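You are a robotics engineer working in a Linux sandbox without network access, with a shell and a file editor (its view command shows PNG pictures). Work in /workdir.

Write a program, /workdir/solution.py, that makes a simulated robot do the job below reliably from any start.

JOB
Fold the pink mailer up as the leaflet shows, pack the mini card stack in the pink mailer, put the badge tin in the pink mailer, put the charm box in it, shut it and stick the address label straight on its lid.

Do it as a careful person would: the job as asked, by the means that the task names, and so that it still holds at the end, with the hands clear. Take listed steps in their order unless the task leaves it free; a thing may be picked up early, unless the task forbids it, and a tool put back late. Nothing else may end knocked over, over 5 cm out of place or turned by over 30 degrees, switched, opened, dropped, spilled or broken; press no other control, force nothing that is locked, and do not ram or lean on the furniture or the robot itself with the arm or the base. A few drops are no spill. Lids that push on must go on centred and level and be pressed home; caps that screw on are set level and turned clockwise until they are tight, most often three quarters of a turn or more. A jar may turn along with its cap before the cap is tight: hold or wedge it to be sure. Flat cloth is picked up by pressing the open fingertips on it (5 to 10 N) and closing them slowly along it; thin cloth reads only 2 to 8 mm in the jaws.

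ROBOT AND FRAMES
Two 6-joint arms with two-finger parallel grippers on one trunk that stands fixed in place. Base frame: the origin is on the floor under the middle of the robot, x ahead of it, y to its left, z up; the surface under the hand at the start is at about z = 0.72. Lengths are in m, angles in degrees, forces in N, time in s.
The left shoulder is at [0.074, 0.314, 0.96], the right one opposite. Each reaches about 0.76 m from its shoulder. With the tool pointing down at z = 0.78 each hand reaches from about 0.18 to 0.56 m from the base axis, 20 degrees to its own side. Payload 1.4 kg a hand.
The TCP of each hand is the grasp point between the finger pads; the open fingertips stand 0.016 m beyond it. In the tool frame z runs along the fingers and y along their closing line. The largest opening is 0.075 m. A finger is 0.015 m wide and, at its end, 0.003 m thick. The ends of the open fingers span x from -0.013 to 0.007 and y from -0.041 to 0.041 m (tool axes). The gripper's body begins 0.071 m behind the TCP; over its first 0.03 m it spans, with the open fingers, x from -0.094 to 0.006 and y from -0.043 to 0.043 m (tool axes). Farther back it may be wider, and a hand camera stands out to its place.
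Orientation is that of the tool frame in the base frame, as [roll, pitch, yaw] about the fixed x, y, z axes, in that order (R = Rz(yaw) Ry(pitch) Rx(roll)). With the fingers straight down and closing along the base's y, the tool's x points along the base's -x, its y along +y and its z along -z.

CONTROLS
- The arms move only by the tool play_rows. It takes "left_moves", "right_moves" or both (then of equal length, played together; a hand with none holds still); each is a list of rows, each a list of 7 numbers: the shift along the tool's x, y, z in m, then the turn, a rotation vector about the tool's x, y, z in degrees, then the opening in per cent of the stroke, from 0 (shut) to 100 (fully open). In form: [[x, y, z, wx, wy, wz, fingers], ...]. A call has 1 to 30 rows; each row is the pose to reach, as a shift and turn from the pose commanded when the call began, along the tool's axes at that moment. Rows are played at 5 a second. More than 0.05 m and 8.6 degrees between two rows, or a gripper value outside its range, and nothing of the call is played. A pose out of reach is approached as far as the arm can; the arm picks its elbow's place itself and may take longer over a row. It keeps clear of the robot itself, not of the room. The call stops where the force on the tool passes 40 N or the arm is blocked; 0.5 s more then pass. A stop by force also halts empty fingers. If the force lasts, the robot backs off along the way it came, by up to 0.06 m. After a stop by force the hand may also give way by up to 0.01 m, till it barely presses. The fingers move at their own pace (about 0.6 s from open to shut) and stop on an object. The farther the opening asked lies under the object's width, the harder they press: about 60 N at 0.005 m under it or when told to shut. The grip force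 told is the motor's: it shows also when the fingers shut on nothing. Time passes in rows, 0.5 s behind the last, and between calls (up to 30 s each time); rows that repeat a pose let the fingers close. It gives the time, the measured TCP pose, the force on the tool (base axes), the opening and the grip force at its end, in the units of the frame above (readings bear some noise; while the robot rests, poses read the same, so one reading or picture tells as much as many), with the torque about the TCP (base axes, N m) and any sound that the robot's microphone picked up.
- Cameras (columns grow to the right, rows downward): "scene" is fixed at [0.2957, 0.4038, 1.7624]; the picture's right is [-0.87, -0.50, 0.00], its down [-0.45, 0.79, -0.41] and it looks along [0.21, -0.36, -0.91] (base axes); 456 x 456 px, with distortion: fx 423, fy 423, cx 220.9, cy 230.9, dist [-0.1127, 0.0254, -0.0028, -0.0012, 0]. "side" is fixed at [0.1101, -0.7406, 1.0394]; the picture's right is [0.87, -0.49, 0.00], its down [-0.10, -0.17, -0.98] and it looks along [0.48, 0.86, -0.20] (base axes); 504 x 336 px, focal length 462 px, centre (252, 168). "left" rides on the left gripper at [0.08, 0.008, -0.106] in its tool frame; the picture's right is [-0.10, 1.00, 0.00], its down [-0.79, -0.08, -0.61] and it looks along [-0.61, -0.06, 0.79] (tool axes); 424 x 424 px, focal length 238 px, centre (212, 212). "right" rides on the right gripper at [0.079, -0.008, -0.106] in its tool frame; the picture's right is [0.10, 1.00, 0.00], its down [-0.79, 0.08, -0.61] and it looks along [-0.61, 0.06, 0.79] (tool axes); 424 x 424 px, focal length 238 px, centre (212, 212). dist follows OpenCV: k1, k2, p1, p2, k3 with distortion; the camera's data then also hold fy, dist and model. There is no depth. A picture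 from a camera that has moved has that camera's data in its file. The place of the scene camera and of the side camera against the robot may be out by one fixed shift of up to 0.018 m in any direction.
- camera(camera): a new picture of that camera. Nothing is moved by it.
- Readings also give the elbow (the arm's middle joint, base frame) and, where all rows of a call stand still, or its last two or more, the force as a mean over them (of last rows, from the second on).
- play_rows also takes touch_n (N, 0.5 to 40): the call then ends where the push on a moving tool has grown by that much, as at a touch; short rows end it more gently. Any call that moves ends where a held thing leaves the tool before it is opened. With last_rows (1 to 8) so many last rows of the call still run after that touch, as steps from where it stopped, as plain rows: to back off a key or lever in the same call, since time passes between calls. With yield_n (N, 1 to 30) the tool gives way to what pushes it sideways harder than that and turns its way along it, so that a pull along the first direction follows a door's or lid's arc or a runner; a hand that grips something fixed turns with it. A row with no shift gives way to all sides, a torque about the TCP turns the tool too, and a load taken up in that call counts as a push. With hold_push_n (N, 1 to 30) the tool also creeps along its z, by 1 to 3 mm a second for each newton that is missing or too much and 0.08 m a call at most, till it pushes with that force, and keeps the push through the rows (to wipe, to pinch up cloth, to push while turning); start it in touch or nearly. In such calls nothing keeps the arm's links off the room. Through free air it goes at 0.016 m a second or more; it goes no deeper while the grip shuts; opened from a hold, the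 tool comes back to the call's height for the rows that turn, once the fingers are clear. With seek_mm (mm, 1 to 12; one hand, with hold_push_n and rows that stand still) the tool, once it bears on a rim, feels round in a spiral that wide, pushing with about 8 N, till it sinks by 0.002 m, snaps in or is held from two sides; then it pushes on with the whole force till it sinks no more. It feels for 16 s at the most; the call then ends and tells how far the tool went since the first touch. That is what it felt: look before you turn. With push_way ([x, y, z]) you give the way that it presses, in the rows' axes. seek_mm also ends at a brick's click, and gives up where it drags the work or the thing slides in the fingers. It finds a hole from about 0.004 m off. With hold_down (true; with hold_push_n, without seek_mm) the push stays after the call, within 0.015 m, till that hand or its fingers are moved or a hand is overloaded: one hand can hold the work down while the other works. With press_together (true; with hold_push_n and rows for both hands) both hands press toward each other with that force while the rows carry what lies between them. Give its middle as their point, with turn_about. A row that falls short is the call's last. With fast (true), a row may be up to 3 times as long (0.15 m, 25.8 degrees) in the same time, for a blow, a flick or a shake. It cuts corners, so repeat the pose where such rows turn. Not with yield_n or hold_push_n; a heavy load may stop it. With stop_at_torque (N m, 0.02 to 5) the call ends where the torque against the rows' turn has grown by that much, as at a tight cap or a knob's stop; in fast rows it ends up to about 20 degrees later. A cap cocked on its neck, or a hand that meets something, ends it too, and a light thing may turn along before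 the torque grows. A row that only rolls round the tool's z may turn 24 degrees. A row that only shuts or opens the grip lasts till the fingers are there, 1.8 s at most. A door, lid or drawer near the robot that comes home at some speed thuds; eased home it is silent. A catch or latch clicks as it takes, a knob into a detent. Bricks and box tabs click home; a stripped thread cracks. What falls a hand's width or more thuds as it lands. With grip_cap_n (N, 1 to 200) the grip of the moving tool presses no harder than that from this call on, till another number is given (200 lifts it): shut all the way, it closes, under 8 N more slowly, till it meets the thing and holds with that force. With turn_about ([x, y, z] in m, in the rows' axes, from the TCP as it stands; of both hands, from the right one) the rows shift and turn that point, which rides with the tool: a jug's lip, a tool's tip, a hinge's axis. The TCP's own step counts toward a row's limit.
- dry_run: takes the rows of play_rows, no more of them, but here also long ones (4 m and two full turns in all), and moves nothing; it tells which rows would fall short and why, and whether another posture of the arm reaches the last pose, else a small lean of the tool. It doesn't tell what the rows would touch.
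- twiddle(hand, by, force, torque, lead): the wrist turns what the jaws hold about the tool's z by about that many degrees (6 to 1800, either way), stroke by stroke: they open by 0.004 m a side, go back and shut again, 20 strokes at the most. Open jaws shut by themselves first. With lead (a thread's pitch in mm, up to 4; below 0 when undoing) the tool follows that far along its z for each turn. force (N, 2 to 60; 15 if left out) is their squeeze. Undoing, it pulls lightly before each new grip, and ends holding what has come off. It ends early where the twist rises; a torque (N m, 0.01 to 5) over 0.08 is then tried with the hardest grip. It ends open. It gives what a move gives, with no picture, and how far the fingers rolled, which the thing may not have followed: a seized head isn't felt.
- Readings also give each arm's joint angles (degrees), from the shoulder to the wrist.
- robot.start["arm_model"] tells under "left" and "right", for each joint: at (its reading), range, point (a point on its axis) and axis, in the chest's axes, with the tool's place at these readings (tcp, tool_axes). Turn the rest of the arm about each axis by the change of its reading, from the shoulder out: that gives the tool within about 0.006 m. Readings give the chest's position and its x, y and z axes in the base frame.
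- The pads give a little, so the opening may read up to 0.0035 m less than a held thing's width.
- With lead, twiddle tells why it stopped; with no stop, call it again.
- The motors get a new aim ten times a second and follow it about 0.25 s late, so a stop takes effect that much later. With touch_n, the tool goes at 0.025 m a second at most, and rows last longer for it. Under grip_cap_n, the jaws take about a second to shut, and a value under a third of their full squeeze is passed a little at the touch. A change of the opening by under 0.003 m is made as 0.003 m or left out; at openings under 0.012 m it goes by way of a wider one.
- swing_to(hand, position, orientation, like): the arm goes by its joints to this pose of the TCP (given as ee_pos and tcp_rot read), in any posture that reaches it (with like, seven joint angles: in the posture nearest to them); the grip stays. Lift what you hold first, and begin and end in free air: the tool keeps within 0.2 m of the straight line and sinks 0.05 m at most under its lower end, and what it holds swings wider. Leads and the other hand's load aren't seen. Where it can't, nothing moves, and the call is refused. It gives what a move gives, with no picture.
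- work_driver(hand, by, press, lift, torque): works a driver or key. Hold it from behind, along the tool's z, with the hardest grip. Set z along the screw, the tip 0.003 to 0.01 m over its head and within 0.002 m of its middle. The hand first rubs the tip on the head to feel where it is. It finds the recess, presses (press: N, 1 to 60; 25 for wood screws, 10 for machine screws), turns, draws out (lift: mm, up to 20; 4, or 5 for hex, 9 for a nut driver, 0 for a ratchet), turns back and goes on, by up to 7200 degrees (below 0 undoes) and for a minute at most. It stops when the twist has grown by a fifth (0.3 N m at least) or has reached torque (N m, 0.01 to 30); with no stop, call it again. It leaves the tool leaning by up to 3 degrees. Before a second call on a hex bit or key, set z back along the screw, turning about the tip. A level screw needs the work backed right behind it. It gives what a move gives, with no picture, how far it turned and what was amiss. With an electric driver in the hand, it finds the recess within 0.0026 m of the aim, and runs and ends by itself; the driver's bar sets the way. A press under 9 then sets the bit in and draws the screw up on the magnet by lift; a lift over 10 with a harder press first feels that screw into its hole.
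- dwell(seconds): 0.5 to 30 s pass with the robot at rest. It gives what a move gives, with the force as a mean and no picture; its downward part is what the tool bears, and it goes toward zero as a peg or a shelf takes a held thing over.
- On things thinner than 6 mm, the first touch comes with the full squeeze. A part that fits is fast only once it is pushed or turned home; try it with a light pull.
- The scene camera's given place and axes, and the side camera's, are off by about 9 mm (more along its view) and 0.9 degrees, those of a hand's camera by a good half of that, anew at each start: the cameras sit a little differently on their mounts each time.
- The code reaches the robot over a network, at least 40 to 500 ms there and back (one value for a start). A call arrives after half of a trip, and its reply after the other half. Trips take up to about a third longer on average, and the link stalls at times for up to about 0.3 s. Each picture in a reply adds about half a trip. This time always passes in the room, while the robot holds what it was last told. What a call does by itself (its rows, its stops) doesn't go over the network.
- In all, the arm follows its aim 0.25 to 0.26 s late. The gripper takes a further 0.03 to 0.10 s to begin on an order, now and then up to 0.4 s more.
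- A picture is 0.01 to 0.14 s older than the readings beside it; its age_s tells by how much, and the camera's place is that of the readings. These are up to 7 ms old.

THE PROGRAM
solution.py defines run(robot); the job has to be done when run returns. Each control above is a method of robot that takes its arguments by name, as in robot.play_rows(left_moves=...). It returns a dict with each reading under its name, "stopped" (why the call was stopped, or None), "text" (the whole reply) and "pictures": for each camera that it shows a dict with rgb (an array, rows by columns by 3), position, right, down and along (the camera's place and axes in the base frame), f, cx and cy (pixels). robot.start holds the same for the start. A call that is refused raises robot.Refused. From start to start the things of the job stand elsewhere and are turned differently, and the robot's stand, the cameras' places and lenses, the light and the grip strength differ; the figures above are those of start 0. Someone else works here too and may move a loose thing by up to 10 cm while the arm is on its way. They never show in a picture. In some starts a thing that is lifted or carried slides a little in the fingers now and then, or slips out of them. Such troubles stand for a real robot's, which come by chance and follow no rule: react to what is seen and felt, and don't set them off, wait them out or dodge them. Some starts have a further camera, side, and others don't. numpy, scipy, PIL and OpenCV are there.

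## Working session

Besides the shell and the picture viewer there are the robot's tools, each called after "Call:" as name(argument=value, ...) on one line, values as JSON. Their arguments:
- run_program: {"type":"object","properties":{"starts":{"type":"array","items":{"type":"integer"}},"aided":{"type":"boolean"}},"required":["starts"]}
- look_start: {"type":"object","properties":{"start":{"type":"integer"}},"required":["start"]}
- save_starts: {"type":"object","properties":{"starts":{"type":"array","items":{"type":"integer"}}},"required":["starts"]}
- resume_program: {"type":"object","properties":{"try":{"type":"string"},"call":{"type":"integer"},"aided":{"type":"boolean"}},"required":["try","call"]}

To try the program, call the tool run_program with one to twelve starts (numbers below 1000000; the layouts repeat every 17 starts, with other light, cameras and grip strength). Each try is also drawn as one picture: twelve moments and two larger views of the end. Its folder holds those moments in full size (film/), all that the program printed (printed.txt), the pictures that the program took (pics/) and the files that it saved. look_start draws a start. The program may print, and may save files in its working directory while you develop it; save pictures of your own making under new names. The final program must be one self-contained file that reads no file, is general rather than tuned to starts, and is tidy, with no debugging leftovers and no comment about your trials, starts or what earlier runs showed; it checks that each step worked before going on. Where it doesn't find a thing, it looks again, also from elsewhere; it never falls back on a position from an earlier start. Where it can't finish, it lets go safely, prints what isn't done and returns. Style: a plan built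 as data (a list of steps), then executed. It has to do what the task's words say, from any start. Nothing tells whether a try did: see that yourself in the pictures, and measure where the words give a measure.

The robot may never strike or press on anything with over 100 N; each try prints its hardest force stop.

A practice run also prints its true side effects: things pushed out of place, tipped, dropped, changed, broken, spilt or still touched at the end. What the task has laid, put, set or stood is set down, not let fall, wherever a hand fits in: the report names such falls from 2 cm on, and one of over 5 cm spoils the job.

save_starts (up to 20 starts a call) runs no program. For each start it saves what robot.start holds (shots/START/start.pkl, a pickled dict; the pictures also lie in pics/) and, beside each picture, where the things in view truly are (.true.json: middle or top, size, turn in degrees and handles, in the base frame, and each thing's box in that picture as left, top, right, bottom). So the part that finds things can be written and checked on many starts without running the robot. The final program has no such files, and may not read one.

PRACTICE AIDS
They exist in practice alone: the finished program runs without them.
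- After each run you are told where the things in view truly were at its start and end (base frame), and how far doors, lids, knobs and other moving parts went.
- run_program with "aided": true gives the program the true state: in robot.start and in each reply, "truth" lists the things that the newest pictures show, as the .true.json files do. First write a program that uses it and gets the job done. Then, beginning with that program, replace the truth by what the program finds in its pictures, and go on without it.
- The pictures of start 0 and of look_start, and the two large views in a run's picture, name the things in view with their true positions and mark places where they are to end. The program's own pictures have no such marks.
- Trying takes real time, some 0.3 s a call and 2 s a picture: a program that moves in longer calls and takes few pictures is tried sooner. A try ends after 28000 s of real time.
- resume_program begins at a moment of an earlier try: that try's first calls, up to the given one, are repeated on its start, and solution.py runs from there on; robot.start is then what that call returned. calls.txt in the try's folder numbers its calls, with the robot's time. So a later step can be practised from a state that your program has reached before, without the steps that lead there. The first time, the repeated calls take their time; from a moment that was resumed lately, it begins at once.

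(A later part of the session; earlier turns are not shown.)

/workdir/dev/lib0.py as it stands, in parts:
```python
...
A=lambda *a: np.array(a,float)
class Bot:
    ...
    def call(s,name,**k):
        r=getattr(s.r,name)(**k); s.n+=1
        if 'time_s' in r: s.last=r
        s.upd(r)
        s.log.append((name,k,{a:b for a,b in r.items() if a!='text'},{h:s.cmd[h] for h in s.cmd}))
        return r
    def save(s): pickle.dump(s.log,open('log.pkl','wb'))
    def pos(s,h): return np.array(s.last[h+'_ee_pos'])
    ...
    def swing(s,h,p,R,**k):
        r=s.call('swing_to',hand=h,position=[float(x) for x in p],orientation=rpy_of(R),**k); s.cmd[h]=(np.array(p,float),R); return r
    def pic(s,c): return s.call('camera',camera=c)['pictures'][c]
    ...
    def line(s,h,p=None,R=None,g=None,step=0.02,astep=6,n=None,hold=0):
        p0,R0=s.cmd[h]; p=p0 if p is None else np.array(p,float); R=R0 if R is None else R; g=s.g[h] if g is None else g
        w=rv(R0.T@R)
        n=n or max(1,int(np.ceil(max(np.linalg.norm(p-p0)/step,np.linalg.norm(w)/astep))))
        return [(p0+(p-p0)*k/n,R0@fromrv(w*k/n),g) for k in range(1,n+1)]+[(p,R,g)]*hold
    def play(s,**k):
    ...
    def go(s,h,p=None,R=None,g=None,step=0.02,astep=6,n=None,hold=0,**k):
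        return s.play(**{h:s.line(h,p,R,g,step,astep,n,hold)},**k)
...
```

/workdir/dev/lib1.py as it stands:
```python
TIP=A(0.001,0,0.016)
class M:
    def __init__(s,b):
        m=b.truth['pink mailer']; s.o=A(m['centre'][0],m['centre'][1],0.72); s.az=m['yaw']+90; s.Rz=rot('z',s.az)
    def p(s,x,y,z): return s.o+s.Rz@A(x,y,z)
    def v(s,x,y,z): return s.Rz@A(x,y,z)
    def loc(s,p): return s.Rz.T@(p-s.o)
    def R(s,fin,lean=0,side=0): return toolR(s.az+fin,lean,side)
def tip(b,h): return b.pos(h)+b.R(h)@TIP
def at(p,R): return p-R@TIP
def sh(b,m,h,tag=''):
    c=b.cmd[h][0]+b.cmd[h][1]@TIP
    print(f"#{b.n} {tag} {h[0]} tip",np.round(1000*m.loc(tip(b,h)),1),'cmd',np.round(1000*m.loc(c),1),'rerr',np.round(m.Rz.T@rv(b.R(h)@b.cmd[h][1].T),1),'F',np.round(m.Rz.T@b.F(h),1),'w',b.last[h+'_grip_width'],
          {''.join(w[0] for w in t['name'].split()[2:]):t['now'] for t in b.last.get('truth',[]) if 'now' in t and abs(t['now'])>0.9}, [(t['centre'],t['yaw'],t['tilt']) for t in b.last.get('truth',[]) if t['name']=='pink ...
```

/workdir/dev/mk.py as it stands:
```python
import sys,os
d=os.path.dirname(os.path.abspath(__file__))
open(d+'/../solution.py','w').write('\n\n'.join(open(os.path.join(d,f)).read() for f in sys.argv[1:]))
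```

```bash
cd /workdir; for d in $(ls -d runs/*/ | tail -1); do echo $d; cut -c1-200 ${d}printed.txt|head -9; done
```

```text
runs/008_start6/
[0.2255 0.5046 1.0086] [ 0.2706 -0.0429  0.9892]
#3  r tip [-66.6 -36.9   1.8] cmd [-70. -40. -30.] rerr [ 0.7 -0.2  0.1] F [-2.2 -3.8 15. ] w 0.0 {} [([0.379, 0.035, 0.721], -98.0, 0)] 
#3 down l tip [-74.9 144.8   1.2] cmd [-78.  146.   -6.8] rerr [-0.4 -0.6 -0.2] F [-0.9  0.2  8. ] w 0.0 {} [([0.379, 0.035, 0.721], -98.0, 0)] 
#4 in l tip [-74.6 140.4   2.1] cmd [-78.  118.   -2.8] rerr [ 4.3 -0.3  1.2] F [-1.2  7.6 10.5] w 0.0 {} [([0.379, 0.035, 0.721], -98.0, 0)] 
#5 24 l tip [-81.3 122.4  20.2] cmd [-78.  118.1  25.5] rerr [ 0.8  0.6 -0.2] F [-1.2  0.3 -1.9] w 0.0 {} [([0.379, 0.035, 0.721], -98.0, 0)] 
#6 56 l tip [-81.7 107.2  38.8] cmd [-78.  102.2  44.5] rerr [ 0.8  0.6 -0.1] F [-0.3  0.5 -1.7] w 0.0 {} [([0.379, 0.035, 0.722], -98.0, 0)] 
#7 on l tip [-77.2  99.   27.6] cmd [-78.   96.   25.2] rerr [ 0.5 -0.4 -0.1] F [-0.2  0.2  1.2] w 0.0 {} [([0.379, 0.035, 0.722], -98.0, 0)] 
#8 on l tip [-80.3  90.3  25.7] cmd [-78.   86.   25.2] rerr [ 0.6 -0.1 -0.1] F [-2.2  0.3  0.7] w 0.0 {} [([0.379, 0.035, 0.722], -98.0, 0)] 
#9 back l tip [-76.1 146.9  18. ] cmd [-78.  146.   15.2] rerr [ 0.7 -0.5 -0. ] F [ 0.2 -0.9  1.4] w 0.0 {} [([0.379, 0.035, 0.722], -98.0, 0)] 
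```

```bash
cd /workdir/dev && cat > e5.py <<'E'
def run(robot):
    b=Bot(robot); t0=time.time(); m=M(b); L,Rt='right','left'
    RL=m.R(0)
    R=m.R(90,0,0); off=A(0.007,0,0.016)
    b.swing(L,at(m.p(-0.07,-0.04,0.06),RL),RL)
    P=lambda y,z: m.p(-0.078,-y,z)-R@off
    b.swing(Rt,P(-0.137,0.04),R)
    b.play(right=b.line(L,at(m.p(-0.07,-0.04,-0.03),RL),g=0,step=0.02),left=b.line(Rt,P(-0.137,-0.005),R,g=0,step=0.012)); sh(b,m,Rt,'down')
    z0=m.loc(tip(b,Rt))[2]
    b.go(Rt,P(-0.137,z0-0.001),n=1); sh(b,m,Rt,'ease')
    b.go(Rt,P(-0.112,z0-0.001),step=0.007); sh(b,m,Rt,'in')
    def arc(a): return (P(-0.085-0.045*np.cos(np.radians(a))+0.016,z0+0.045*np.sin(np.radians(a))+0.005),R,0)
    b.play(left=[arc(a) for a in (0,8,16,24)]); sh(b,m,Rt,'24')
    b.play(left=[arc(a) for a in (32,40,48,56)]); sh(b,m,Rt,'56')
    b.go(Rt,P(-0.09,0.025),step=0.007); sh(b,m,Rt,'on')
    b.go(Rt,P(-0.08,0.025),step=0.007); sh(b,m,Rt,'on')
    b.go(Rt,P(-0.14,0.015),step=0.02); sh(b,m,Rt,'back')
    b.call('dwell',seconds=2); sh(b,m,Rt,'wait')
    b.play(left=[(P(*x),R,0) for x in ((-0.14,0.006),(-0.12,0.006),(-0.10,0.008),(-0.08,0.02),(-0.06,0.028))]); sh(b,m,Rt,'on')
    b.go(Rt,P(-0.14,0.015),step=0.02); sh(b,m,Rt,'back')
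    b.go(Rt,P(-0.09,0.02),step=0.02);b.go(Rt,P(-0.05,0.012),step=0.01); sh(b,m,Rt,'on')
    b.go(Rt,P(-0.14,0.015),step=0.02); sh(b,m,Rt,'back')
    b.call('dwell',seconds=2); sh(b,m,Rt,'wait')
    b.pic('side')
    print('real',time.time()-t0, time.time())
    b.save()
E
python3 mk.py lib0.py kin.py lib1.py e5.py
```

```text
(no output)
```

Call:
run_program(starts=[6], aided=true)

```text
start 6: the program ran to its end; ended at 30 s after 18 calls; force stops 1, the hardest at 40 N; side effects: none; picture: runs/009_start6/film.png
truly, at the start (base frame, m): pink mailer middle [0.379, 0.035, 0.721], turned -98.0 degrees; mini card stack middle [0.535, 0.41, 0.734], turned 20.0 degrees; pink mailer inside top [0.383, 0.034, 0.723], turned -98.0 degrees; badge tin middle [0.579, 0.329, 0.734], turned 6.0 degrees; charm box middle [0.576, 0.234, 0.734], turned 11.0 degrees; address label middle [0.458, -0.385, 0.795], turned -66.0 degrees; pink mailer right front ear middle [0.284, -0.061, 0.721], turned to -0.0 degrees (shut 90.0, open 0.0); pink mailer front wall middle [0.297, 0.046, 0.721], turned to 0.0 degrees (shut 90.0, open 0.0); pink mailer right outer wall middle [0.363, -0.084, 0.721], turned to -0.0 degrees (shut 90.0, open 0.0); pink mailer right wall top middle [0.358, -0.118, 0.721], turned to -0.0 degrees (shut 90.0, open 0.0); pink mailer right inner wall middle [0.354, -0.152, 0.721], turned to -0.0 degrees (shut 90.0, open 0.0); pink mailer right back ear middle [0.445, -0.082, 0.721], turned to 0.0 degrees (shut 90.0, open 0.0); pink mailer back wall middle [0.461, 0.024, 0.721], turned to -0.0 degrees (shut 90.0, open 0.0); pink mailer left front ear middle [0.312, 0.152, 0.721], turned to -0.0 degrees (shut 90.0, open 0.0); pink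 mailer left outer wall middle [0.395, 0.154, 0.721], turned to -0.0 degrees (shut 90.0, open 0.0); pink mailer right lid wing middle [0.528, -0.086, 0.721], turned to 0.0 degrees (shut 90.0, open 0.0)
truly, at the end (base frame, m): pink mailer middle [0.379, 0.032, 0.722], turned -97.0 degrees; mini card stack middle [0.535, 0.41, 0.734], turned 20.0 degrees; pink mailer inside top [0.382, 0.032, 0.723], turned -97.0 degrees; badge tin middle [0.579, 0.329, 0.734], turned 6.0 degrees; charm box middle [0.576, 0.234, 0.734], turned 11.0 degrees; address label middle [0.458, -0.385, 0.795], turned -66.0 degrees; pink mailer front wall middle [0.296, 0.042, 0.722], turned to -0.0 degrees (shut 90.0, open 0.0); pink mailer left front ear middle [0.31, 0.149, 0.722], turned to 0.1 degrees (shut 90.0, open 0.0); pink mailer right front ear middle [0.285, -0.065, 0.722], turned to 0.0 degrees (shut 90.0, open 0.0); pink mailer left wall top middle [0.397, 0.186, 0.722], turned to -0.0 degrees (shut 90.0, open 0.0); pink mailer left inner wall middle [0.401, 0.22, 0.722], turned to -0.0 degrees (shut 90.0, open 0.0); pink mailer left outer wall middle [0.393, 0.151, 0.722], turned to 0.0 degrees (shut 90.0, open 0.0); pink mailer right outer wall middle [0.364, -0.087, 0.722], turned to 0.0 degrees (shut 90.0, open 0.0); pink mailer right wall top middle [0.36, -0.122, 0.722], turned to -0.0 degrees (shut 90.0, open 0.0); pink mailer back wall middle [0.461, 0.022, 0.721], turned to 0.0 degrees (shut 90.0, open 0.0); pink mailer right back ear middle [0.447, -0.084, 0.722], turned to 0.0 degrees (shut 90.0, open 0.0)
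truly, parts that move: pink mailer right front ear turns from 90 (shut) to 0 (open) degrees: -0 at the start, -0 to -0 on the way, 0 at the end; pink mailer front wall turns from 90 (shut) to 0 (open) degrees: 0 at the start, 0 to 0 on the way, -0 at the end; pink mailer right outer wall turns from 90 (shut) to 0 (open) degrees: -0 at the start, -0 to -0 on the way, 0 at the end; pink mailer right wall top turns from 90 (shut) to 0 (open) degrees: -0 at the start, -0 to -0 on the way, -0 at the end; pink mailer right inner wall turns from 90 (shut) to 0 (open) degrees: -0 at the start, -0 to -0 on the way, -0 at the end; pink mailer right back ear turns from 90 (shut) to 0 (open) degrees: 0 at the start, 0 to 0 on the way, 0 at the end; pink mailer back wall turns from 90 (shut) to 0 (open) degrees: -0 at the start, -0 to -0 on the way, 0 at the end; pink mailer left front ear turns from 90 (shut) to 0 (open) degrees: -0 at the start, -0 to 0.1 on the way, 0.1 at the end
   STOP stopped in row 5 (right hand): the force on the tool passed its limit at 40 N (the readings are from after the stop); the commanded pose is now the measured one
#3 down l tip [-75.7 140.9   2.3] cmd [-75.7 140.9   2.3] rerr [0. 0. 0.] F [-0.  -0.5  0.2] w 0.0 {} [([0.379, 0.035, 0.722], -98.0, 0)] 
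#4 ease l tip [-75.5 142.1   2.3] cmd [-77.9 142.9   1.3] rerr [-0.  -0.1  0.2] F [ 1.4 -0.5 -0.9] w 0.0 {} [([0.379, 0.035, 0.722], -98.0, 0)] 
#5 in l tip [-75.4 137.5   2.4] cmd [-77.9 117.9   1.3] rerr [ 3.8 -0.2  1.2] F [-1.2  6.4  6.7] w 0.0 {} [([0.379, 0.035, 0.722], -98.0, 0)] 
#6 24 l tip [-81.4 120.3  21.9] cmd [-78.  116.1  25.6] rerr [ 1.1  0.4 -0.2] F [ 0.1 -0.2 -2.2] w 0.0 {} [([0.379, 0.032, 0.722], -97.0, 0)] 
#7 56 l tip [-81.2 105.1  40.7] cmd [-78.  100.2  44.6] rerr [ 1.1  0.4 -0.1] F [ 0.7  0.6 -3.3] w 0.0 {} [([0.379, 0.032, 0.722], -97.0, 0)] 
#8 on l tip [-75.3  98.9  29.8] cmd [-78.  96.  25.] rerr [ 0.7 -0.8 -0.2] F [0.2 0.9 1.1] w 0.0 {} [([0.379, 0.032, 0.722], -97.0, 0)] 
#9 on l tip [-78.   90.3  27.9] cmd [-78.  86.  25.] rerr [ 0.8 -0.4 -0.1] F [-2.3  1.2  0.1] w 0.0 {} [([0.379, 0.032, 0.722], -97.0, 0)] 
#10 back l tip [-73.7 147.3  19.6] cmd [-78. 146.  15.] rerr [ 0.9 -0.8 -0.1] F [ 1.3 -0.1  1.6] w 0.0 {} [([0.379, 0.032, 0.722], -97.0, 0)] 
#11 wait l tip [-74.  147.5  19.4] cmd [-78. 146.  15.] rerr [ 0.9 -0.8 -0. ] F [ 0.3 -0.8  0.8] w 0.0 {} [([0.379, 0.032, 0.722], -97.0, 0)] 
#12 on l tip [-81.8  70.   24.3] cmd [-78.  66.  28.] rerr [ 0.9  0.4 -0.1] F [-0.1  1.  -1.3] w 0.0 {} [([0.379, 0.032, 0.722], -97.0, 0)] 
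#13 back l tip [-77.4 146.6  15.3] cmd [-78. 146.  15.] rerr [ 0.9  0.1 -0.1] F [ 1.6 -0.4  0.3] w 0.0 {} [([0.379, 0.032, 0.722], -97.0, 0)] 
#15 on l tip [-77.5  61.3  14.9] cmd [-78.  56.  12.] rerr [ 0.5 -0.5 -0.1] F [-1.9  1.4  0.4] w 0.0 {} [([0.379, 0.032, 0.722], -97.0, 0)] 
#16 back l tip [-79.4 149.2  13.6] cmd [-78. 146.  15.] rerr [ 1.   0.3 -0.1] F [ 0.5 -0.1 -0.5] w 0.0 {} [([0.379, 0.032, 0.722], -97.0, 0)] 
#17 wait l tip [-79.3 149.3  13.7] cmd [-78. 146.  15.] rerr [1.  0.3 0. ] F [ 1.9 -0.6 -1.5] w 0.0 {} [([0.379, 0.032, 0.722], -97.0, 0)] 
real 57.81180548667908 1798279420.474697
```

```bash
cd /workdir/dev
cat > e5.py <<'E'
def run(robot):
    b=Bot(robot); t0=time.time(); m=M(b); L,Rt='right','left'
    RL=m.R(0)
    off=A(0.007,0,0.016)
    b.swing(L,at(m.p(-0.07,-0.04,0.03),RL),RL)
    b.go(L,at(m.p(-0.07,-0.04,-0.03),RL),g=0,step=0.008); sh(b,m,L)
    ang=lambda: max(t['now'] for t in b.last['truth'] if 'now' in t)
    first=True
    for lean in (10,3,18):
        R=m.R(90,lean,0); print('lean',lean)
        P=lambda y,z: m.p(-0.078,-y,z)-R@off
        if first: b.swing(Rt,P(-0.137,0.03),R)
        else: b.go(Rt,P(-0.137,0.02),R)
        first=False
        b.go(Rt,P(-0.137,-0.005),R,g=0,step=0.008); sh(b,m,Rt,'down')
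        z0=m.loc(b.pos(Rt)+b.R(Rt)@off)[2]
        b.go(Rt,P(-0.112,z0+0.001),step=0.007); sh(b,m,Rt,'in')
        b.go(Rt,P(-0.112,z0+0.007),step=0.003); sh(b,m,Rt,'up')
        b.go(Rt,P(-0.112,z0+0.012),step=0.003); sh(b,m,Rt,'up')
        b.go(Rt,P(-0.112,z0+0.018),step=0.003); sh(b,m,Rt,'up')
        if ang()>5: break
    def arc(a): return (P(-0.085-0.045*np.cos(np.radians(a))+0.018,z0+0.045*np.sin(np.radians(a))+0.005),R,0)
    b.play(left=[arc(a) for a in (24,32,40)]); sh(b,m,Rt,'40')
    b.play(left=[arc(a) for a in (48,56)]); sh(b,m,Rt,'56')
    if ang()<5: return
    b.go(Rt,P(-0.09,0.025),step=0.007); sh(b,m,Rt,'on')
    b.go(Rt,P(-0.08,0.025),step=0.007); sh(b,m,Rt,'on')
    b.go(Rt,P(-0.14,0.015),step=0.02); sh(b,m,Rt,'back')
    b.call('dwell',seconds=2); sh(b,m,Rt,'wait')
    b.play(left=[(P(*x),R,0) for x in ((-0.14,0.006),(-0.12,0.006),(-0.10,0.008),(-0.08,0.02),(-0.06,0.028))]); sh(b,m,Rt,'on')
    b.go(Rt,P(-0.14,0.015),step=0.02); sh(b,m,Rt,'back')
    b.go(Rt,P(-0.09,0.02),step=0.02);b.go(Rt,P(-0.05,0.012),step=0.01); sh(b,m,Rt,'on')
    b.go(Rt,P(-0.14,0.015),step=0.02); sh(b,m,Rt,'back')
    b.call('dwell',seconds=2); sh(b,m,Rt,'wait')
    b.pic('side')
    print('real',time.time()-t0, time.time())
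    b.save()
E
python3 mk.py lib0.py kin.py lib1.py e5.py
```

```text
(no output)
```

Call:
run_program(starts=[6], aided=true)

```text
start 6: the program ran to its end; ended at 33 s after 22 calls; force stops 0; side effects: swap box front is still touched; picture: runs/010_start6/film.png
truly, at the start (base frame, m): pink mailer middle [0.379, 0.035, 0.721], turned -98.0 degrees; mini card stack middle [0.535, 0.41, 0.734], turned 20.0 degrees; pink mailer inside top [0.383, 0.034, 0.723], turned -98.0 degrees; badge tin middle [0.579, 0.329, 0.734], turned 6.0 degrees; charm box middle [0.576, 0.234, 0.734], turned 11.0 degrees; address label middle [0.458, -0.385, 0.795], turned -66.0 degrees; pink mailer right front ear middle [0.284, -0.061, 0.721], turned to -0.0 degrees (shut 90.0, open 0.0); pink mailer front wall middle [0.297, 0.046, 0.721], turned to 0.0 degrees (shut 90.0, open 0.0); pink mailer right outer wall middle [0.363, -0.084, 0.721], turned to -0.0 degrees (shut 90.0, open 0.0); pink mailer right wall top middle [0.358, -0.118, 0.721], turned to -0.0 degrees (shut 90.0, open 0.0); pink mailer right inner wall middle [0.354, -0.152, 0.721], turned to -0.0 degrees (shut 90.0, open 0.0); pink mailer right back ear middle [0.445, -0.082, 0.721], turned to 0.0 degrees (shut 90.0, open 0.0); pink mailer back wall middle [0.461, 0.024, 0.721], turned to -0.0 degrees (shut 90.0, open 0.0); pink mailer left front ear middle [0.312, 0.152, 0.721], turned to -0.0 degrees (shut 90.0, open 0.0); pink mailer left outer wall middle [0.395, 0.154, 0.721], turned to -0.0 degrees (shut 90.0, open 0.0); pink mailer right lid wing middle [0.528, -0.086, 0.721], turned to 0.0 degrees (shut 90.0, open 0.0)
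truly, at the end (base frame, m): pink mailer middle [0.379, 0.035, 0.722], turned -98.0 degrees; mini card stack middle [0.535, 0.41, 0.734], turned 20.0 degrees; pink mailer inside top [0.383, 0.035, 0.723], turned -98.0 degrees; badge tin middle [0.579, 0.329, 0.734], turned 6.0 degrees; charm box middle [0.576, 0.234, 0.734], turned 11.0 degrees; address label middle [0.458, -0.385, 0.795], turned -66.0 degrees; pink mailer left front ear middle [0.312, 0.153, 0.722], turned to 0.6 degrees (shut 90.0, open 0.0); pink mailer front wall middle [0.297, 0.046, 0.721], turned to 0.0 degrees (shut 90.0, open 0.0); pink mailer right front ear middle [0.284, -0.061, 0.721], turned to 0.0 degrees (shut 90.0, open 0.0); pink mailer left outer wall middle [0.395, 0.154, 0.722], turned to 0.0 degrees (shut 90.0, open 0.0); pink mailer right outer wall middle [0.363, -0.084, 0.722], turned to 0.0 degrees (shut 90.0, open 0.0); pink mailer left wall top middle [0.399, 0.189, 0.722], turned to -0.0 degrees (shut 90.0, open 0.0); pink mailer left inner wall middle [0.404, 0.222, 0.722], turned to -0.0 degrees (shut 90.0, open 0.0); pink mailer right wall top middle [0.358, -0.118, 0.722], turned to -0.0 degrees (shut 90.0, open 0.0); pink mailer back wall middle [0.461, 0.024, 0.722], turned to -0.0 degrees (shut 90.0, open 0.0); pink mailer right back ear middle [0.445, -0.082, 0.722], turned to -0.0 degrees (shut 90.0, open 0.0)
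truly, parts that move: pink mailer right front ear turns from 90 (shut) to 0 (open) degrees: -0 at the start, -0 to -0 on the way, 0 at the end; pink mailer front wall turns from 90 (shut) to 0 (open) degrees: 0 at the start, 0 to 0 on the way, 0 at the end; pink mailer right outer wall turns from 90 (shut) to 0 (open) degrees: -0 at the start, -0 to -0 on the way, 0 at the end; pink mailer right wall top turns from 90 (shut) to 0 (open) degrees: -0 at the start, -0 to -0 on the way, -0 at the end; pink mailer right inner wall turns from 90 (shut) to 0 (open) degrees: -0 at the start, -0 to -0 on the way, -0 at the end; pink mailer right back ear turns from 90 (shut) to 0 (open) degrees: 0 at the start, 0 to 0 on the way, -0 at the end; pink mailer back wall turns from 90 (shut) to 0 (open) degrees: -0 at the start, -0 to -0 on the way, -0 at the end; pink mailer left front ear turns from 90 (shut) to 0 (open) degrees: -0 at the start, -0 to 5.6 on the way, 0.6 at the end
8.0, 0)] 
lean 10
#4 down l tip [-74.8 141.7   2.2] cmd [-78.  142.9  -4. ] rerr [-0.5 -0.4 -0.2] F [-0.9  0.7  6.3] w 0.0 {} [([0.379, 0.035, 0.721], -98.0, 0)] 
#5 in l tip [-76.8 126.3   3.9] cmd [-78.  117.9   3.2] rerr [ 1.5 -0.5  0.6] F [-1.9  4.3  1.2] w 0.0 {} [([0.379, 0.035, 0.721], -98.0, 0)] 
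#6 up l tip [-77.1 126.8   4.9] cmd [-78.  117.9   9.2] rerr [ 1.6 -0.3  0.6] F [ 1.4  2.4 -2.2] w 0.0 {} [([0.379, 0.035, 0.721], -98.0, 0)] 
#7 up l tip [-77.  126.4   9.1] cmd [-78.  117.9  14.2] rerr [ 1.6 -0.2  0.6] F [-0.3  1.6 -2.2] w 0.0 {'lfe': 5.6} [([0.379, 0.035, 0.722], -98.0, 0)] 
#8 up l tip [-81.1 121.1  15. ] cmd [-78.  117.9  20.2] rerr [ 0.8  0.5 -0. ] F [ 0.   0.7 -1.7] w 0.0 {} [([0.379, 0.035, 0.722], -98.0, 0)] 
lean 3
#10 down l tip [-74.7 143.4   1.9] cmd [-78.  143.   -4.7] rerr [ 0.5 -0.6 -0. ] F [-0.2  0.8  6.8] w 0.0 {} [([0.379, 0.035, 0.722], -98.0, 0)] 
#11 in l tip [-77.8 127.6   3.1] cmd [-78.  118.    2.8] rerr [ 2.  -0.2  0.3] F [-1.3  2.8  1.7] w 0.0 {} [([0.379, 0.035, 0.722], -98.0, 0)] 
#12 up l tip [-78.4 127.9   3.7] cmd [-78.  118.    8.8] rerr [2.  0.  0.3] F [ 0.2  1.9 -1.4] w 0.0 {} [([0.379, 0.035, 0.722], -98.0, 0)] 
#13 up l tip [-78.5 127.6   7.4] cmd [-78.  118.   13.8] rerr [2.  0.  0.3] F [ 0.2  1.9 -2.5] w 0.0 {'lfe': 4.7} [([0.379, 0.035, 0.722], -98.0, 0)] 
#14 up l tip [-81.2 122.5  14.6] cmd [-78.  118.   19.8] rerr [ 1.   0.7 -0.1] F [-0.6  0.2 -2.1] w 0.0 {} [([0.379, 0.035, 0.722], -98.0, 0)] 
lean 18
#16 down l tip [-78.4 142.5   2.4] cmd [-78.  142.7  -3.1] rerr [-0.5  0.2 -0. ] F [-1.9  1.3  5. ] w 0.0 {} [([0.379, 0.035, 0.722], -98.0, 0)] 
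#17 in l tip [-77.6 125.7   4.6] cmd [-78.  117.7   3.5] rerr [ 1.  -0.5  0.3] F [-1.8  4.3  1.4] w 0.0 {} [([0.379, 0.035, 0.722], -98.0, 0)] 
#18 up l tip [-77.6 125.8   6.6] cmd [-78.  117.7   9.5] rerr [ 1.2 -0.1  0.4] F [-0.3  1.9 -1.4] w 0.0 {'lfe': 2.5} [([0.379, 0.035, 0.722], -98.0, 0)] 
#19 up l tip [-79.6 122.7   9.8] cmd [-78.  117.7  14.5] rerr [0.9 0.4 0. ] F [ 0.1  0.4 -1.5] w 0.0 {} [([0.379, 0.035, 0.722], -98.0, 0)] 
#20 up l tip [-80.6 122.4  15.4] cmd [-78.  117.7  20.5] rerr [0.9 0.7 0. ] F [ 0.8  0.1 -2. ] w 0.0 {} [([0.379, 0.035, 0.722], -98.0, 0)] 
#21 40 l tip [-82.  111.7  31.5] cmd [-78.  107.2  36.4] rerr [ 0.7  0.9 -0.1] F [-0.1  0.2 -1.9] w 0.0 {} [([0.379, 0.035, 0.722], -98.0, 0)] 
#22 56 l tip [-81.8 102.   40.1] cmd [-78.   97.9  44.8] rerr [ 0.7  0.8 -0.1] F [-1.   2.3 -1. ] w 0.0 {} [([0.379, 0.035, 0.722], -98.0, 0)]
```

```bash
cd /workdir/dev && python3 - <<'E'
s=open('e5.py').read()
a=s.index("    for lean in"); c=s.index("    b.go(Rt,P(-0.09,0.025)")
s=s[:a]+'''    for lean in (3,-4):
        R=m.R(90,lean,0); print('lean',lean)
        P=lambda y,z: m.p(-0.078,-y+dy,z)-R@off
        dy=-0.010
        if first: b.swing(Rt,P(-0.137,0.03),R)
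        else: b.go(Rt,P(-0.137,0.02),R)
        first=False
        b.go(Rt,P(-0.137,-0.005),R,g=0,step=0.008); sh(b,m,Rt,'down')
        z0=m.loc(b.pos(Rt)+b.R(Rt)@off)[2]
        b.go(Rt,P(-0.103,z0+0.001),step=0.007); sh(b,m,Rt,'in')
        def arc(a,d=0.027): return (P(-0.085-(0.045-d)*np.cos(np.radians(a)),z0+(0.045-0.3*d)*np.sin(np.radians(a))+0.007),R,0)
        b.play(left=[arc(a) for a in (0,7,14)]); sh(b,m,Rt,'14')
        b.play(left=[arc(a) for a in (21,28)]); sh(b,m,Rt,'28')
        b.play(left=[arc(a) for a in (35,42)]); sh(b,m,Rt,'42')
        b.play(left=[arc(a) for a in (50,58)]); sh(b,m,Rt,'58')
        if ang()>5: break
    if ang()<5: return
'''+s[c:]
open('e5.py','w').write(s)
E
python3 mk.py lib0.py kin.py lib1.py e5.py
```

```text
(no output)
```

Call:
run_program(starts=[6], aided=true)

```text
start 6: the program ran to its end; ended at 24 s after 16 calls; force stops 0; side effects: swap box front is still touched; picture: runs/011_start6/film.png
truly, at the start (base frame, m): pink mailer middle [0.379, 0.035, 0.721], turned -98.0 degrees; mini card stack middle [0.535, 0.41, 0.734], turned 20.0 degrees; pink mailer inside top [0.383, 0.034, 0.723], turned -98.0 degrees; badge tin middle [0.579, 0.329, 0.734], turned 6.0 degrees; charm box middle [0.576, 0.234, 0.734], turned 11.0 degrees; address label middle [0.458, -0.385, 0.795], turned -66.0 degrees; pink mailer right front ear middle [0.284, -0.061, 0.721], turned to -0.0 degrees (shut 90.0, open 0.0); pink mailer front wall middle [0.297, 0.046, 0.721], turned to 0.0 degrees (shut 90.0, open 0.0); pink mailer right outer wall middle [0.363, -0.084, 0.721], turned to -0.0 degrees (shut 90.0, open 0.0); pink mailer right wall top middle [0.358, -0.118, 0.721], turned to -0.0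 degrees (shut 90.0, open 0.0); pink mailer right inner wall middle [0.354, -0.152, 0.721], turned to -0.0 degrees (shut 90.0, open 0.0); pink mailer right back ear middle [0.445, -0.082, 0.721], turned to 0.0 degrees (shut 90.0, open 0.0); pink mailer back wall middle [0.461, 0.024, 0.721], turned to -0.0 degrees (shut 90.0, open 0.0); pink mailer left front ear middle [0.312, 0.152, 0.721], turned to -0.0 degrees (shut 90.0, open 0.0); pink mailer left outer wall middle [0.395, 0.154, 0.721], turned to -0.0 degrees (shut 90.0, open 0.0); pink mailer right lid wing middle [0.528, -0.086, 0.721], turned to 0.0 degrees (shut 90.0, open 0.0)
truly, at the end (base frame, m): pink mailer middle [0.378, 0.036, 0.722], turned -97.0 degrees; mini card stack middle [0.535, 0.41, 0.734], turned 20.0 degrees; pink mailer inside top [0.382, 0.035, 0.723], turned -97.0 degrees; badge tin middle [0.579, 0.329, 0.734], turned 6.0 degrees; charm box middle [0.576, 0.234, 0.734], turned 11.0 degrees; address label middle [0.458, -0.385, 0.795], turned -66.0 degrees; pink mailer left front ear middle [0.31, 0.152, 0.722], turned to 0.3 degrees (shut 90.0, open 0.0); pink mailer front wall middle [0.296, 0.045, 0.721], turned to 0.0 degrees (shut 90.0, open 0.0); pink mailer right front ear middle [0.284, -0.061, 0.721], turned to 0.0 degrees (shut 90.0, open 0.0); pink mailer left outer wall middle [0.392, 0.155, 0.722], turned to 0.0 degrees (shut 90.0, open 0.0); pink mailer right outer wall middle [0.363, -0.084, 0.722], turned to 0.0 degrees (shut 90.0, open 0.0); pink mailer left wall top middle [0.396, 0.189, 0.722], turned to -0.0 degrees (shut 90.0, open 0.0); pink mailer left inner wall middle [0.4, 0.223, 0.722], turned to -0.0 degrees (shut 90.0, open 0.0); pink mailer right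 wall top middle [0.359, -0.118, 0.722], turned to -0.0 degrees (shut 90.0, open 0.0); pink mailer back wall middle [0.46, 0.026, 0.722], turned to -0.0 degrees (shut 90.0, open 0.0); pink mailer right back ear middle [0.446, -0.081, 0.722], turned to -0.0 degrees (shut 90.0, open 0.0)
truly, parts that move: pink mailer right front ear turns from 90 (shut) to 0 (open) degrees: -0 at the start, -0 to -0 on the way, 0 at the end; pink mailer front wall turns from 90 (shut) to 0 (open) degrees: 0 at the start, 0 to 0 on the way, 0 at the end; pink mailer right outer wall turns from 90 (shut) to 0 (open) degrees: -0 at the start, -0 to -0 on the way, 0 at the end; pink mailer right wall top turns from 90 (shut) to 0 (open) degrees: -0 at the start, -0 to -0 on the way, -0 at the end; pink mailer right inner wall turns from 90 (shut) to 0 (open) degrees: -0 at the start, -0 to -0 on the way, -0 at the end; pink mailer right back ear turns from 90 (shut) to 0 (open) degrees: 0 at the start, 0 to 0 on the way, -0 at the end; pink mailer back wall turns from 90 (shut) to 0 (open) degrees: -0 at the start, -0 to -0 on the way, -0 at the end; pink mailer left front ear turns from 90 (shut) to 0 (open) degrees: -0 at the start, -0 to 8.1 on the way, 0.3 at the end
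#2  r tip [-67.1 -37.6   1.7] cmd [-70. -40. -30.] rerr [ 0.4 -0.1  0.1] F [ 0.1 -5.5 17.3] w 0.0 {} [([0.379, 0.035, 0.721], -98.0, 0)] 
lean 3
#4 down l tip [-75.  131.8   1.7] cmd [-78.  133.   -4.7] rerr [-0.3 -0.5 -0.1] F [-0.6  1.1  6.8] w 0.0 {} [([0.379, 0.035, 0.721], -98.0, 0)] 
#5 in l tip [-75.  125.2   3. ] cmd [-78.   99.    2.7] rerr [ 5.4 -0.7  1.6] F [-0.8  8.5  4.6] w 0.0 {} [([0.379, 0.035, 0.721], -98.0, 0)] 
#6 14 l tip [-77.4 124.9  10.3] cmd [-78.   98.5  17.6] rerr [ 5.7 -0.2  1.4] F [ 2.5  5.4 -2.6] w 0.0 {'lfe': 8.1} [([0.378, 0.035, 0.722], -97.0, 0)] 
#7 28 l tip [-82.3 103.5  20.1] cmd [-78.   96.9  26. ] rerr [1.7 0.7 0. ] F [ 0.2  0.7 -2.7] w 0.0 {} [([0.378, 0.036, 0.722], -97.0, 0)] 
#8 42 l tip [-82.1  98.7  27.8] cmd [-78.   94.4  33.4] rerr [ 1.1  0.6 -0.2] F [ 0.6  1.7 -1.9] w 0.0 {} [([0.378, 0.036, 0.722], -97.0, 0)] 
#9 58 l tip [-81.9  95.7  34.5] cmd [-78.   90.5  40. ] rerr [ 1.1  0.6 -0.1] F [ 0.3  0.2 -1.6] w 0.0 {} [([0.378, 0.036, 0.722], -97.0, 0)] 
lean -4
#11 down l tip [-73.8 133.8   1.7] cmd [-78.  133.   -5.4] rerr [ 0.4 -0.5 -0.1] F [-0.4  0.5  6.6] w 0.0 {} [([0.378, 0.036, 0.722], -97.0, 0)] 
#12 in l tip [-73.7 125.9   2.3] cmd [-78.   99.    2.7] rerr [ 5.2 -0.4  1.7] F [-0.5  9.5  7.7] w 0.0 {} [([0.378, 0.036, 0.722], -97.0, 0)] 
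#13 14 l tip [-74.5 125.7   9.1] cmd [-78.   98.5  17.6] rerr [ 5.8 -0.4  1.7] F [ 1.4  7.1 -1.9] w 0.0 {'lfe': 6.6} [([0.378, 0.036, 0.722], -97.0, 0)] 
#14 28 l tip [-81.5 102.3  21. ] cmd [-78.   96.9  26. ] rerr [1.2 0.7 0.1] F [-1.   1.6 -1.5] w 0.0 {} [([0.378, 0.036, 0.722], -97.0, 0)] 
#15 42 l tip [-81.1  99.8  27.7] cmd [-78.   94.4  33.3] rerr [ 1.   0.6 -0.1] F [ 0.1  0.4 -2.3] w 0.0 {} [([0.378, 0.036, 0.722], -97.0, 0)] 
#16 58 l tip [-81.8  95.6  34.6] cmd [-78.   90.5  39.9] rerr [ 1.   0.7 -0.2] F [-0.5  0.2 -1.9] w 0.0 {} [([0.378, 0.036, 0.722], -97.0, 0)]
```

```bash
cd /workdir/dev && python3 - <<'E'
s=open('e5.py').read()
a=s.index("        b.play(left=[arc(a) for a in (0,7,14)])"); c=s.index("        if ang()>5: break")
s=s[:a]+'''        b.play(left=[arc(a) for a in seq]); sh(b,m,Rt,'arc')
        if ang()<5:
            b.go(Rt,P(-0.137,0.03),R); sh(b,m,Rt,'out')
'''+s[c:]
s=s.replace("for lean in (3,-4):","for lean,seq in ((3,(20,45,70)),(3,(40,70)),(-6,(20,45,70)),(10,(20,45,70))):")
open('e5.py','w').write(s)
E
python3 mk.py lib0.py kin.py lib1.py e5.py
```

```text
(no output)
```

Call:
run_program(starts=[6], aided=true)

```text
start 6: the program ran to its end; ended at 35 s after 22 calls; force stops 0; side effects: swap box front is still touched; picture: runs/012_start6/film.png
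truly, at the start (base frame, m): pink mailer middle [0.379, 0.035, 0.721], turned -98.0 degrees; mini card stack middle [0.535, 0.41, 0.734], turned 20.0 degrees; pink mailer inside top [0.383, 0.034, 0.723], turned -98.0 degrees; badge tin middle [0.579, 0.329, 0.734], turned 6.0 degrees; charm box middle [0.576, 0.234, 0.734], turned 11.0 degrees; address label middle [0.458, -0.385, 0.795], turned -66.0 degrees; pink mailer right front ear middle [0.284, -0.061, 0.721], turned to -0.0 degrees (shut 90.0, open 0.0); pink mailer front wall middle [0.297, 0.046, 0.721], turned to 0.0 degrees (shut 90.0, open 0.0); pink mailer right outer wall middle [0.363, -0.084, 0.721], turned to -0.0 degrees (shut 90.0, open 0.0); pink mailer right wall top middle [0.358, -0.118, 0.721], turned to -0.0 degrees (shut 90.0, open 0.0); pink mailer right inner wall middle [0.354, -0.152, 0.721], turned to -0.0 degrees (shut 90.0, open 0.0); pink mailer right back ear middle [0.445, -0.082, 0.721], turned to 0.0 degrees (shut 90.0, open 0.0); pink mailer back wall middle [0.461, 0.024, 0.721], turned to -0.0 degrees (shut 90.0, open 0.0); pink mailer left front ear middle [0.312, 0.152, 0.721], turned to -0.0 degrees (shut 90.0, open 0.0); pink mailer left outer wall middle [0.395, 0.154, 0.721], turned to -0.0 degrees (shut 90.0, open 0.0); pink mailer right lid wing middle [0.528, -0.086, 0.721], turned to 0.0 degrees (shut 90.0, open 0.0)
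truly, at the end (base frame, m): pink mailer middle [0.375, 0.037, 0.722], turned -95.0 degrees; mini card stack middle [0.535, 0.41, 0.734], turned 20.0 degrees; pink mailer inside top [0.379, 0.037, 0.723], turned -95.0 degrees; badge tin middle [0.579, 0.329, 0.734], turned 6.0 degrees; charm box middle [0.576, 0.234, 0.734], turned 11.0 degrees; address label middle [0.458, -0.385, 0.795], turned -66.0 degrees; pink mailer front wall middle [0.293, 0.044, 0.721], turned to 0.0 degrees (shut 90.0, open 0.0); pink mailer left front ear middle [0.304, 0.151, 0.723], turned to 3.0 degrees (shut 90.0, open 0.0); pink mailer right front ear middle [0.285, -0.063, 0.722], turned to 0.0 degrees (shut 90.0, open 0.0); pink mailer left wall top middle [0.389, 0.191, 0.722], turned to -0.0 degrees (shut 90.0, open 0.0); pink mailer left outer wall middle [0.386, 0.157, 0.722], turned to 0.0 degrees (shut 90.0, open 0.0); pink mailer left inner wall middle [0.392, 0.225, 0.722], turned to -0.0 degrees (shut 90.0, open 0.0); pink mailer right outer wall middle [0.365, -0.083, 0.722], turned to 0.1 degrees (shut 90.0, open 0.0); pink mailer right wall top middle [0.362, -0.117, 0.722], turned to -0.0 degrees (shut 90.0, open 0.0); pink mailer back wall middle [0.458, 0.03, 0.722], turned to -0.0 degrees (shut 90.0, open 0.0); pink mailer left back ear middle [0.466, 0.137, 0.722], turned to -0.0 degrees (shut 90.0, open 0.0)
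truly, parts that move: pink mailer right front ear turns from 90 (shut) to 0 (open) degrees: -0 at the start, -0 to -0 on the way, 0 at the end; pink mailer front wall turns from 90 (shut) to 0 (open) degrees: 0 at the start, 0 to 0 on the way, 0 at the end; pink mailer right outer wall turns from 90 (shut) to 0 (open) degrees: -0 at the start, -0 to 0.1 on the way, 0.1 at the end; pink mailer right wall top turns from 90 (shut) to 0 (open) degrees: -0 at the start, -0 to -0 on the way, -0 at the end; pink mailer right inner wall turns from 90 (shut) to 0 (open) degrees: -0 at the start, -0 to -0 on the way, -0 at the end; pink mailer right back ear turns from 90 (shut) to 0 (open) degrees: 0 at the start, 0 to 0 on the way, 0 at the end; pink mailer back wall turns from 90 (shut) to 0 (open) degrees: -0 at the start, -0 to -0 on the way, -0 at the end; pink mailer left front ear turns from 90 (shut) to 0 (open) degrees: -0 at the start, -0 to 3 on the way, 3 at the end
-67.1 -37.6   1.7] cmd [-70. -40. -30.] rerr [ 0.4 -0.1  0.1] F [ 0.1 -5.5 17.3] w 0.0 {} [([0.379, 0.035, 0.721], -98.0, 0)] 
lean 3
#4 down l tip [-75.6 132.1   1.7] cmd [-78.  133.   -4.7] rerr [-0.3 -0.4 -0.1] F [-1.5  1.1  6.4] w 0.0 {} [([0.379, 0.035, 0.721], -98.0, 0)] 
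#5 in l tip [-75.7 125.3   2.9] cmd [-78.   99.    2.7] rerr [ 5.4 -0.6  1.5] F [-1.5  8.5  4. ] w 0.0 {} [([0.379, 0.035, 0.721], -98.0, 0)] 
#6 arc l tip [-80.5  93.   38.2] cmd [-78.   87.1  43.4] rerr [ 1.2  0.5 -0.1] F [ 0.9  0.4 -2.4] w 0.0 {} [([0.378, 0.036, 0.722], -97.0, 0)] 
#7 out l tip [-77.7 133.9  29.4] cmd [-78.  133.   30.3] rerr [0.9 0.1 0. ] F [ 2.7 -0.3 -1.2] w 0.0 {} [([0.378, 0.036, 0.722], -97.0, 0)] 
lean 3
#9 down l tip [-75.2 133.9   1.9] cmd [-78.  133.   -4.7] rerr [ 0.7 -0.6  0.1] F [-0.4  1.4  6.7] w 0.0 {} [([0.378, 0.036, 0.722], -97.0, 0)] 
#10 in l tip [-76.5 125.    2.8] cmd [-78.   99.    2.8] rerr [ 5.2 -0.7  1.5] F [-0.2  8.1  3. ] w 0.0 {} [([0.378, 0.036, 0.722], -97.0, 0)] 
#11 arc l tip [-80.8  92.6  38.6] cmd [-78.   87.1  43.5] rerr [ 1.3  0.5 -0.2] F [-1.6  0.8 -1.1] w 0.0 {} [([0.377, 0.036, 0.722], -96.0, 0)] 
#12 out l tip [-77.4 134.2  29.9] cmd [-78.  133.   30.3] rerr [ 0.9 -0.1 -0. ] F [ 1.6 -0.3  0.3] w 0.0 {} [([0.377, 0.036, 0.722], -96.0, 0)] 
lean -6
#14 down l tip [-73.9 133.2   1.8] cmd [-78.  133.   -5.6] rerr [ 0.7 -0.5  0.2] F [-0.6  0.7  8. ] w 0.0 {} [([0.377, 0.036, 0.722], -96.0, 0)] 
#15 in l tip [-73.9 125.7   2.2] cmd [-78.   99.    2.7] rerr [ 5.1 -0.5  1.9] F [-1.2  9.2  6.7] w 0.0 {} [([0.377, 0.036, 0.722], -96.0, 0)] 
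#16 arc l tip [-81.7  93.1  37.7] cmd [-78.   87.1  43.4] rerr [1.  0.5 0.1] F [ 0.   0.  -2.1] w 0.0 {'lfe': 1.0} [([0.376, 0.036, 0.722], -96.0, 0)] 
#17 out l tip [-74.2 134.4  33.5] cmd [-78.  133.   29.4] rerr [ 0.5 -0.8  0.1] F [0.1 0.1 1.1] w 0.0 {'lfe': 1.0} [([0.376, 0.036, 0.722], -96.0, 0)] 
lean 10
#19 down l tip [-74.4 130.9   2.4] cmd [-78.  132.9  -4. ] rerr [-0.7 -0.7  0.1] F [0.2 0.1 4.6] w 0.0 {} [([0.376, 0.037, 0.722], -96.0, 0)] 
#20 in l tip [-75.5 123.5   3. ] cmd [-78.   98.9   3.5] rerr [ 4.7 -1.1  1.4] F [-0.3  6.6  1.9] w 0.0 {} [([0.376, 0.037, 0.722], -96.0, 0)] 
#21 arc l tip [-80.7  92.1  38.8] cmd [-78.   87.1  44.2] rerr [ 0.9  0.4 -0.2] F [-0.7  0.6 -1.5] w 0.0 {'lfe': 3.0} [([0.375, 0.037, 0.722], -95.0, 0)] 
#22 out l tip [-77.9 132.2  29.2] cmd [-78.  132.9  31. ] rerr [ 0.5  0.2 -0.1] F [ 1.4 -1.6 -1.2] w 0.0 {'lfe': 3.0} [([0.375, 0.037, 0.722], -95.0, 0)]
```

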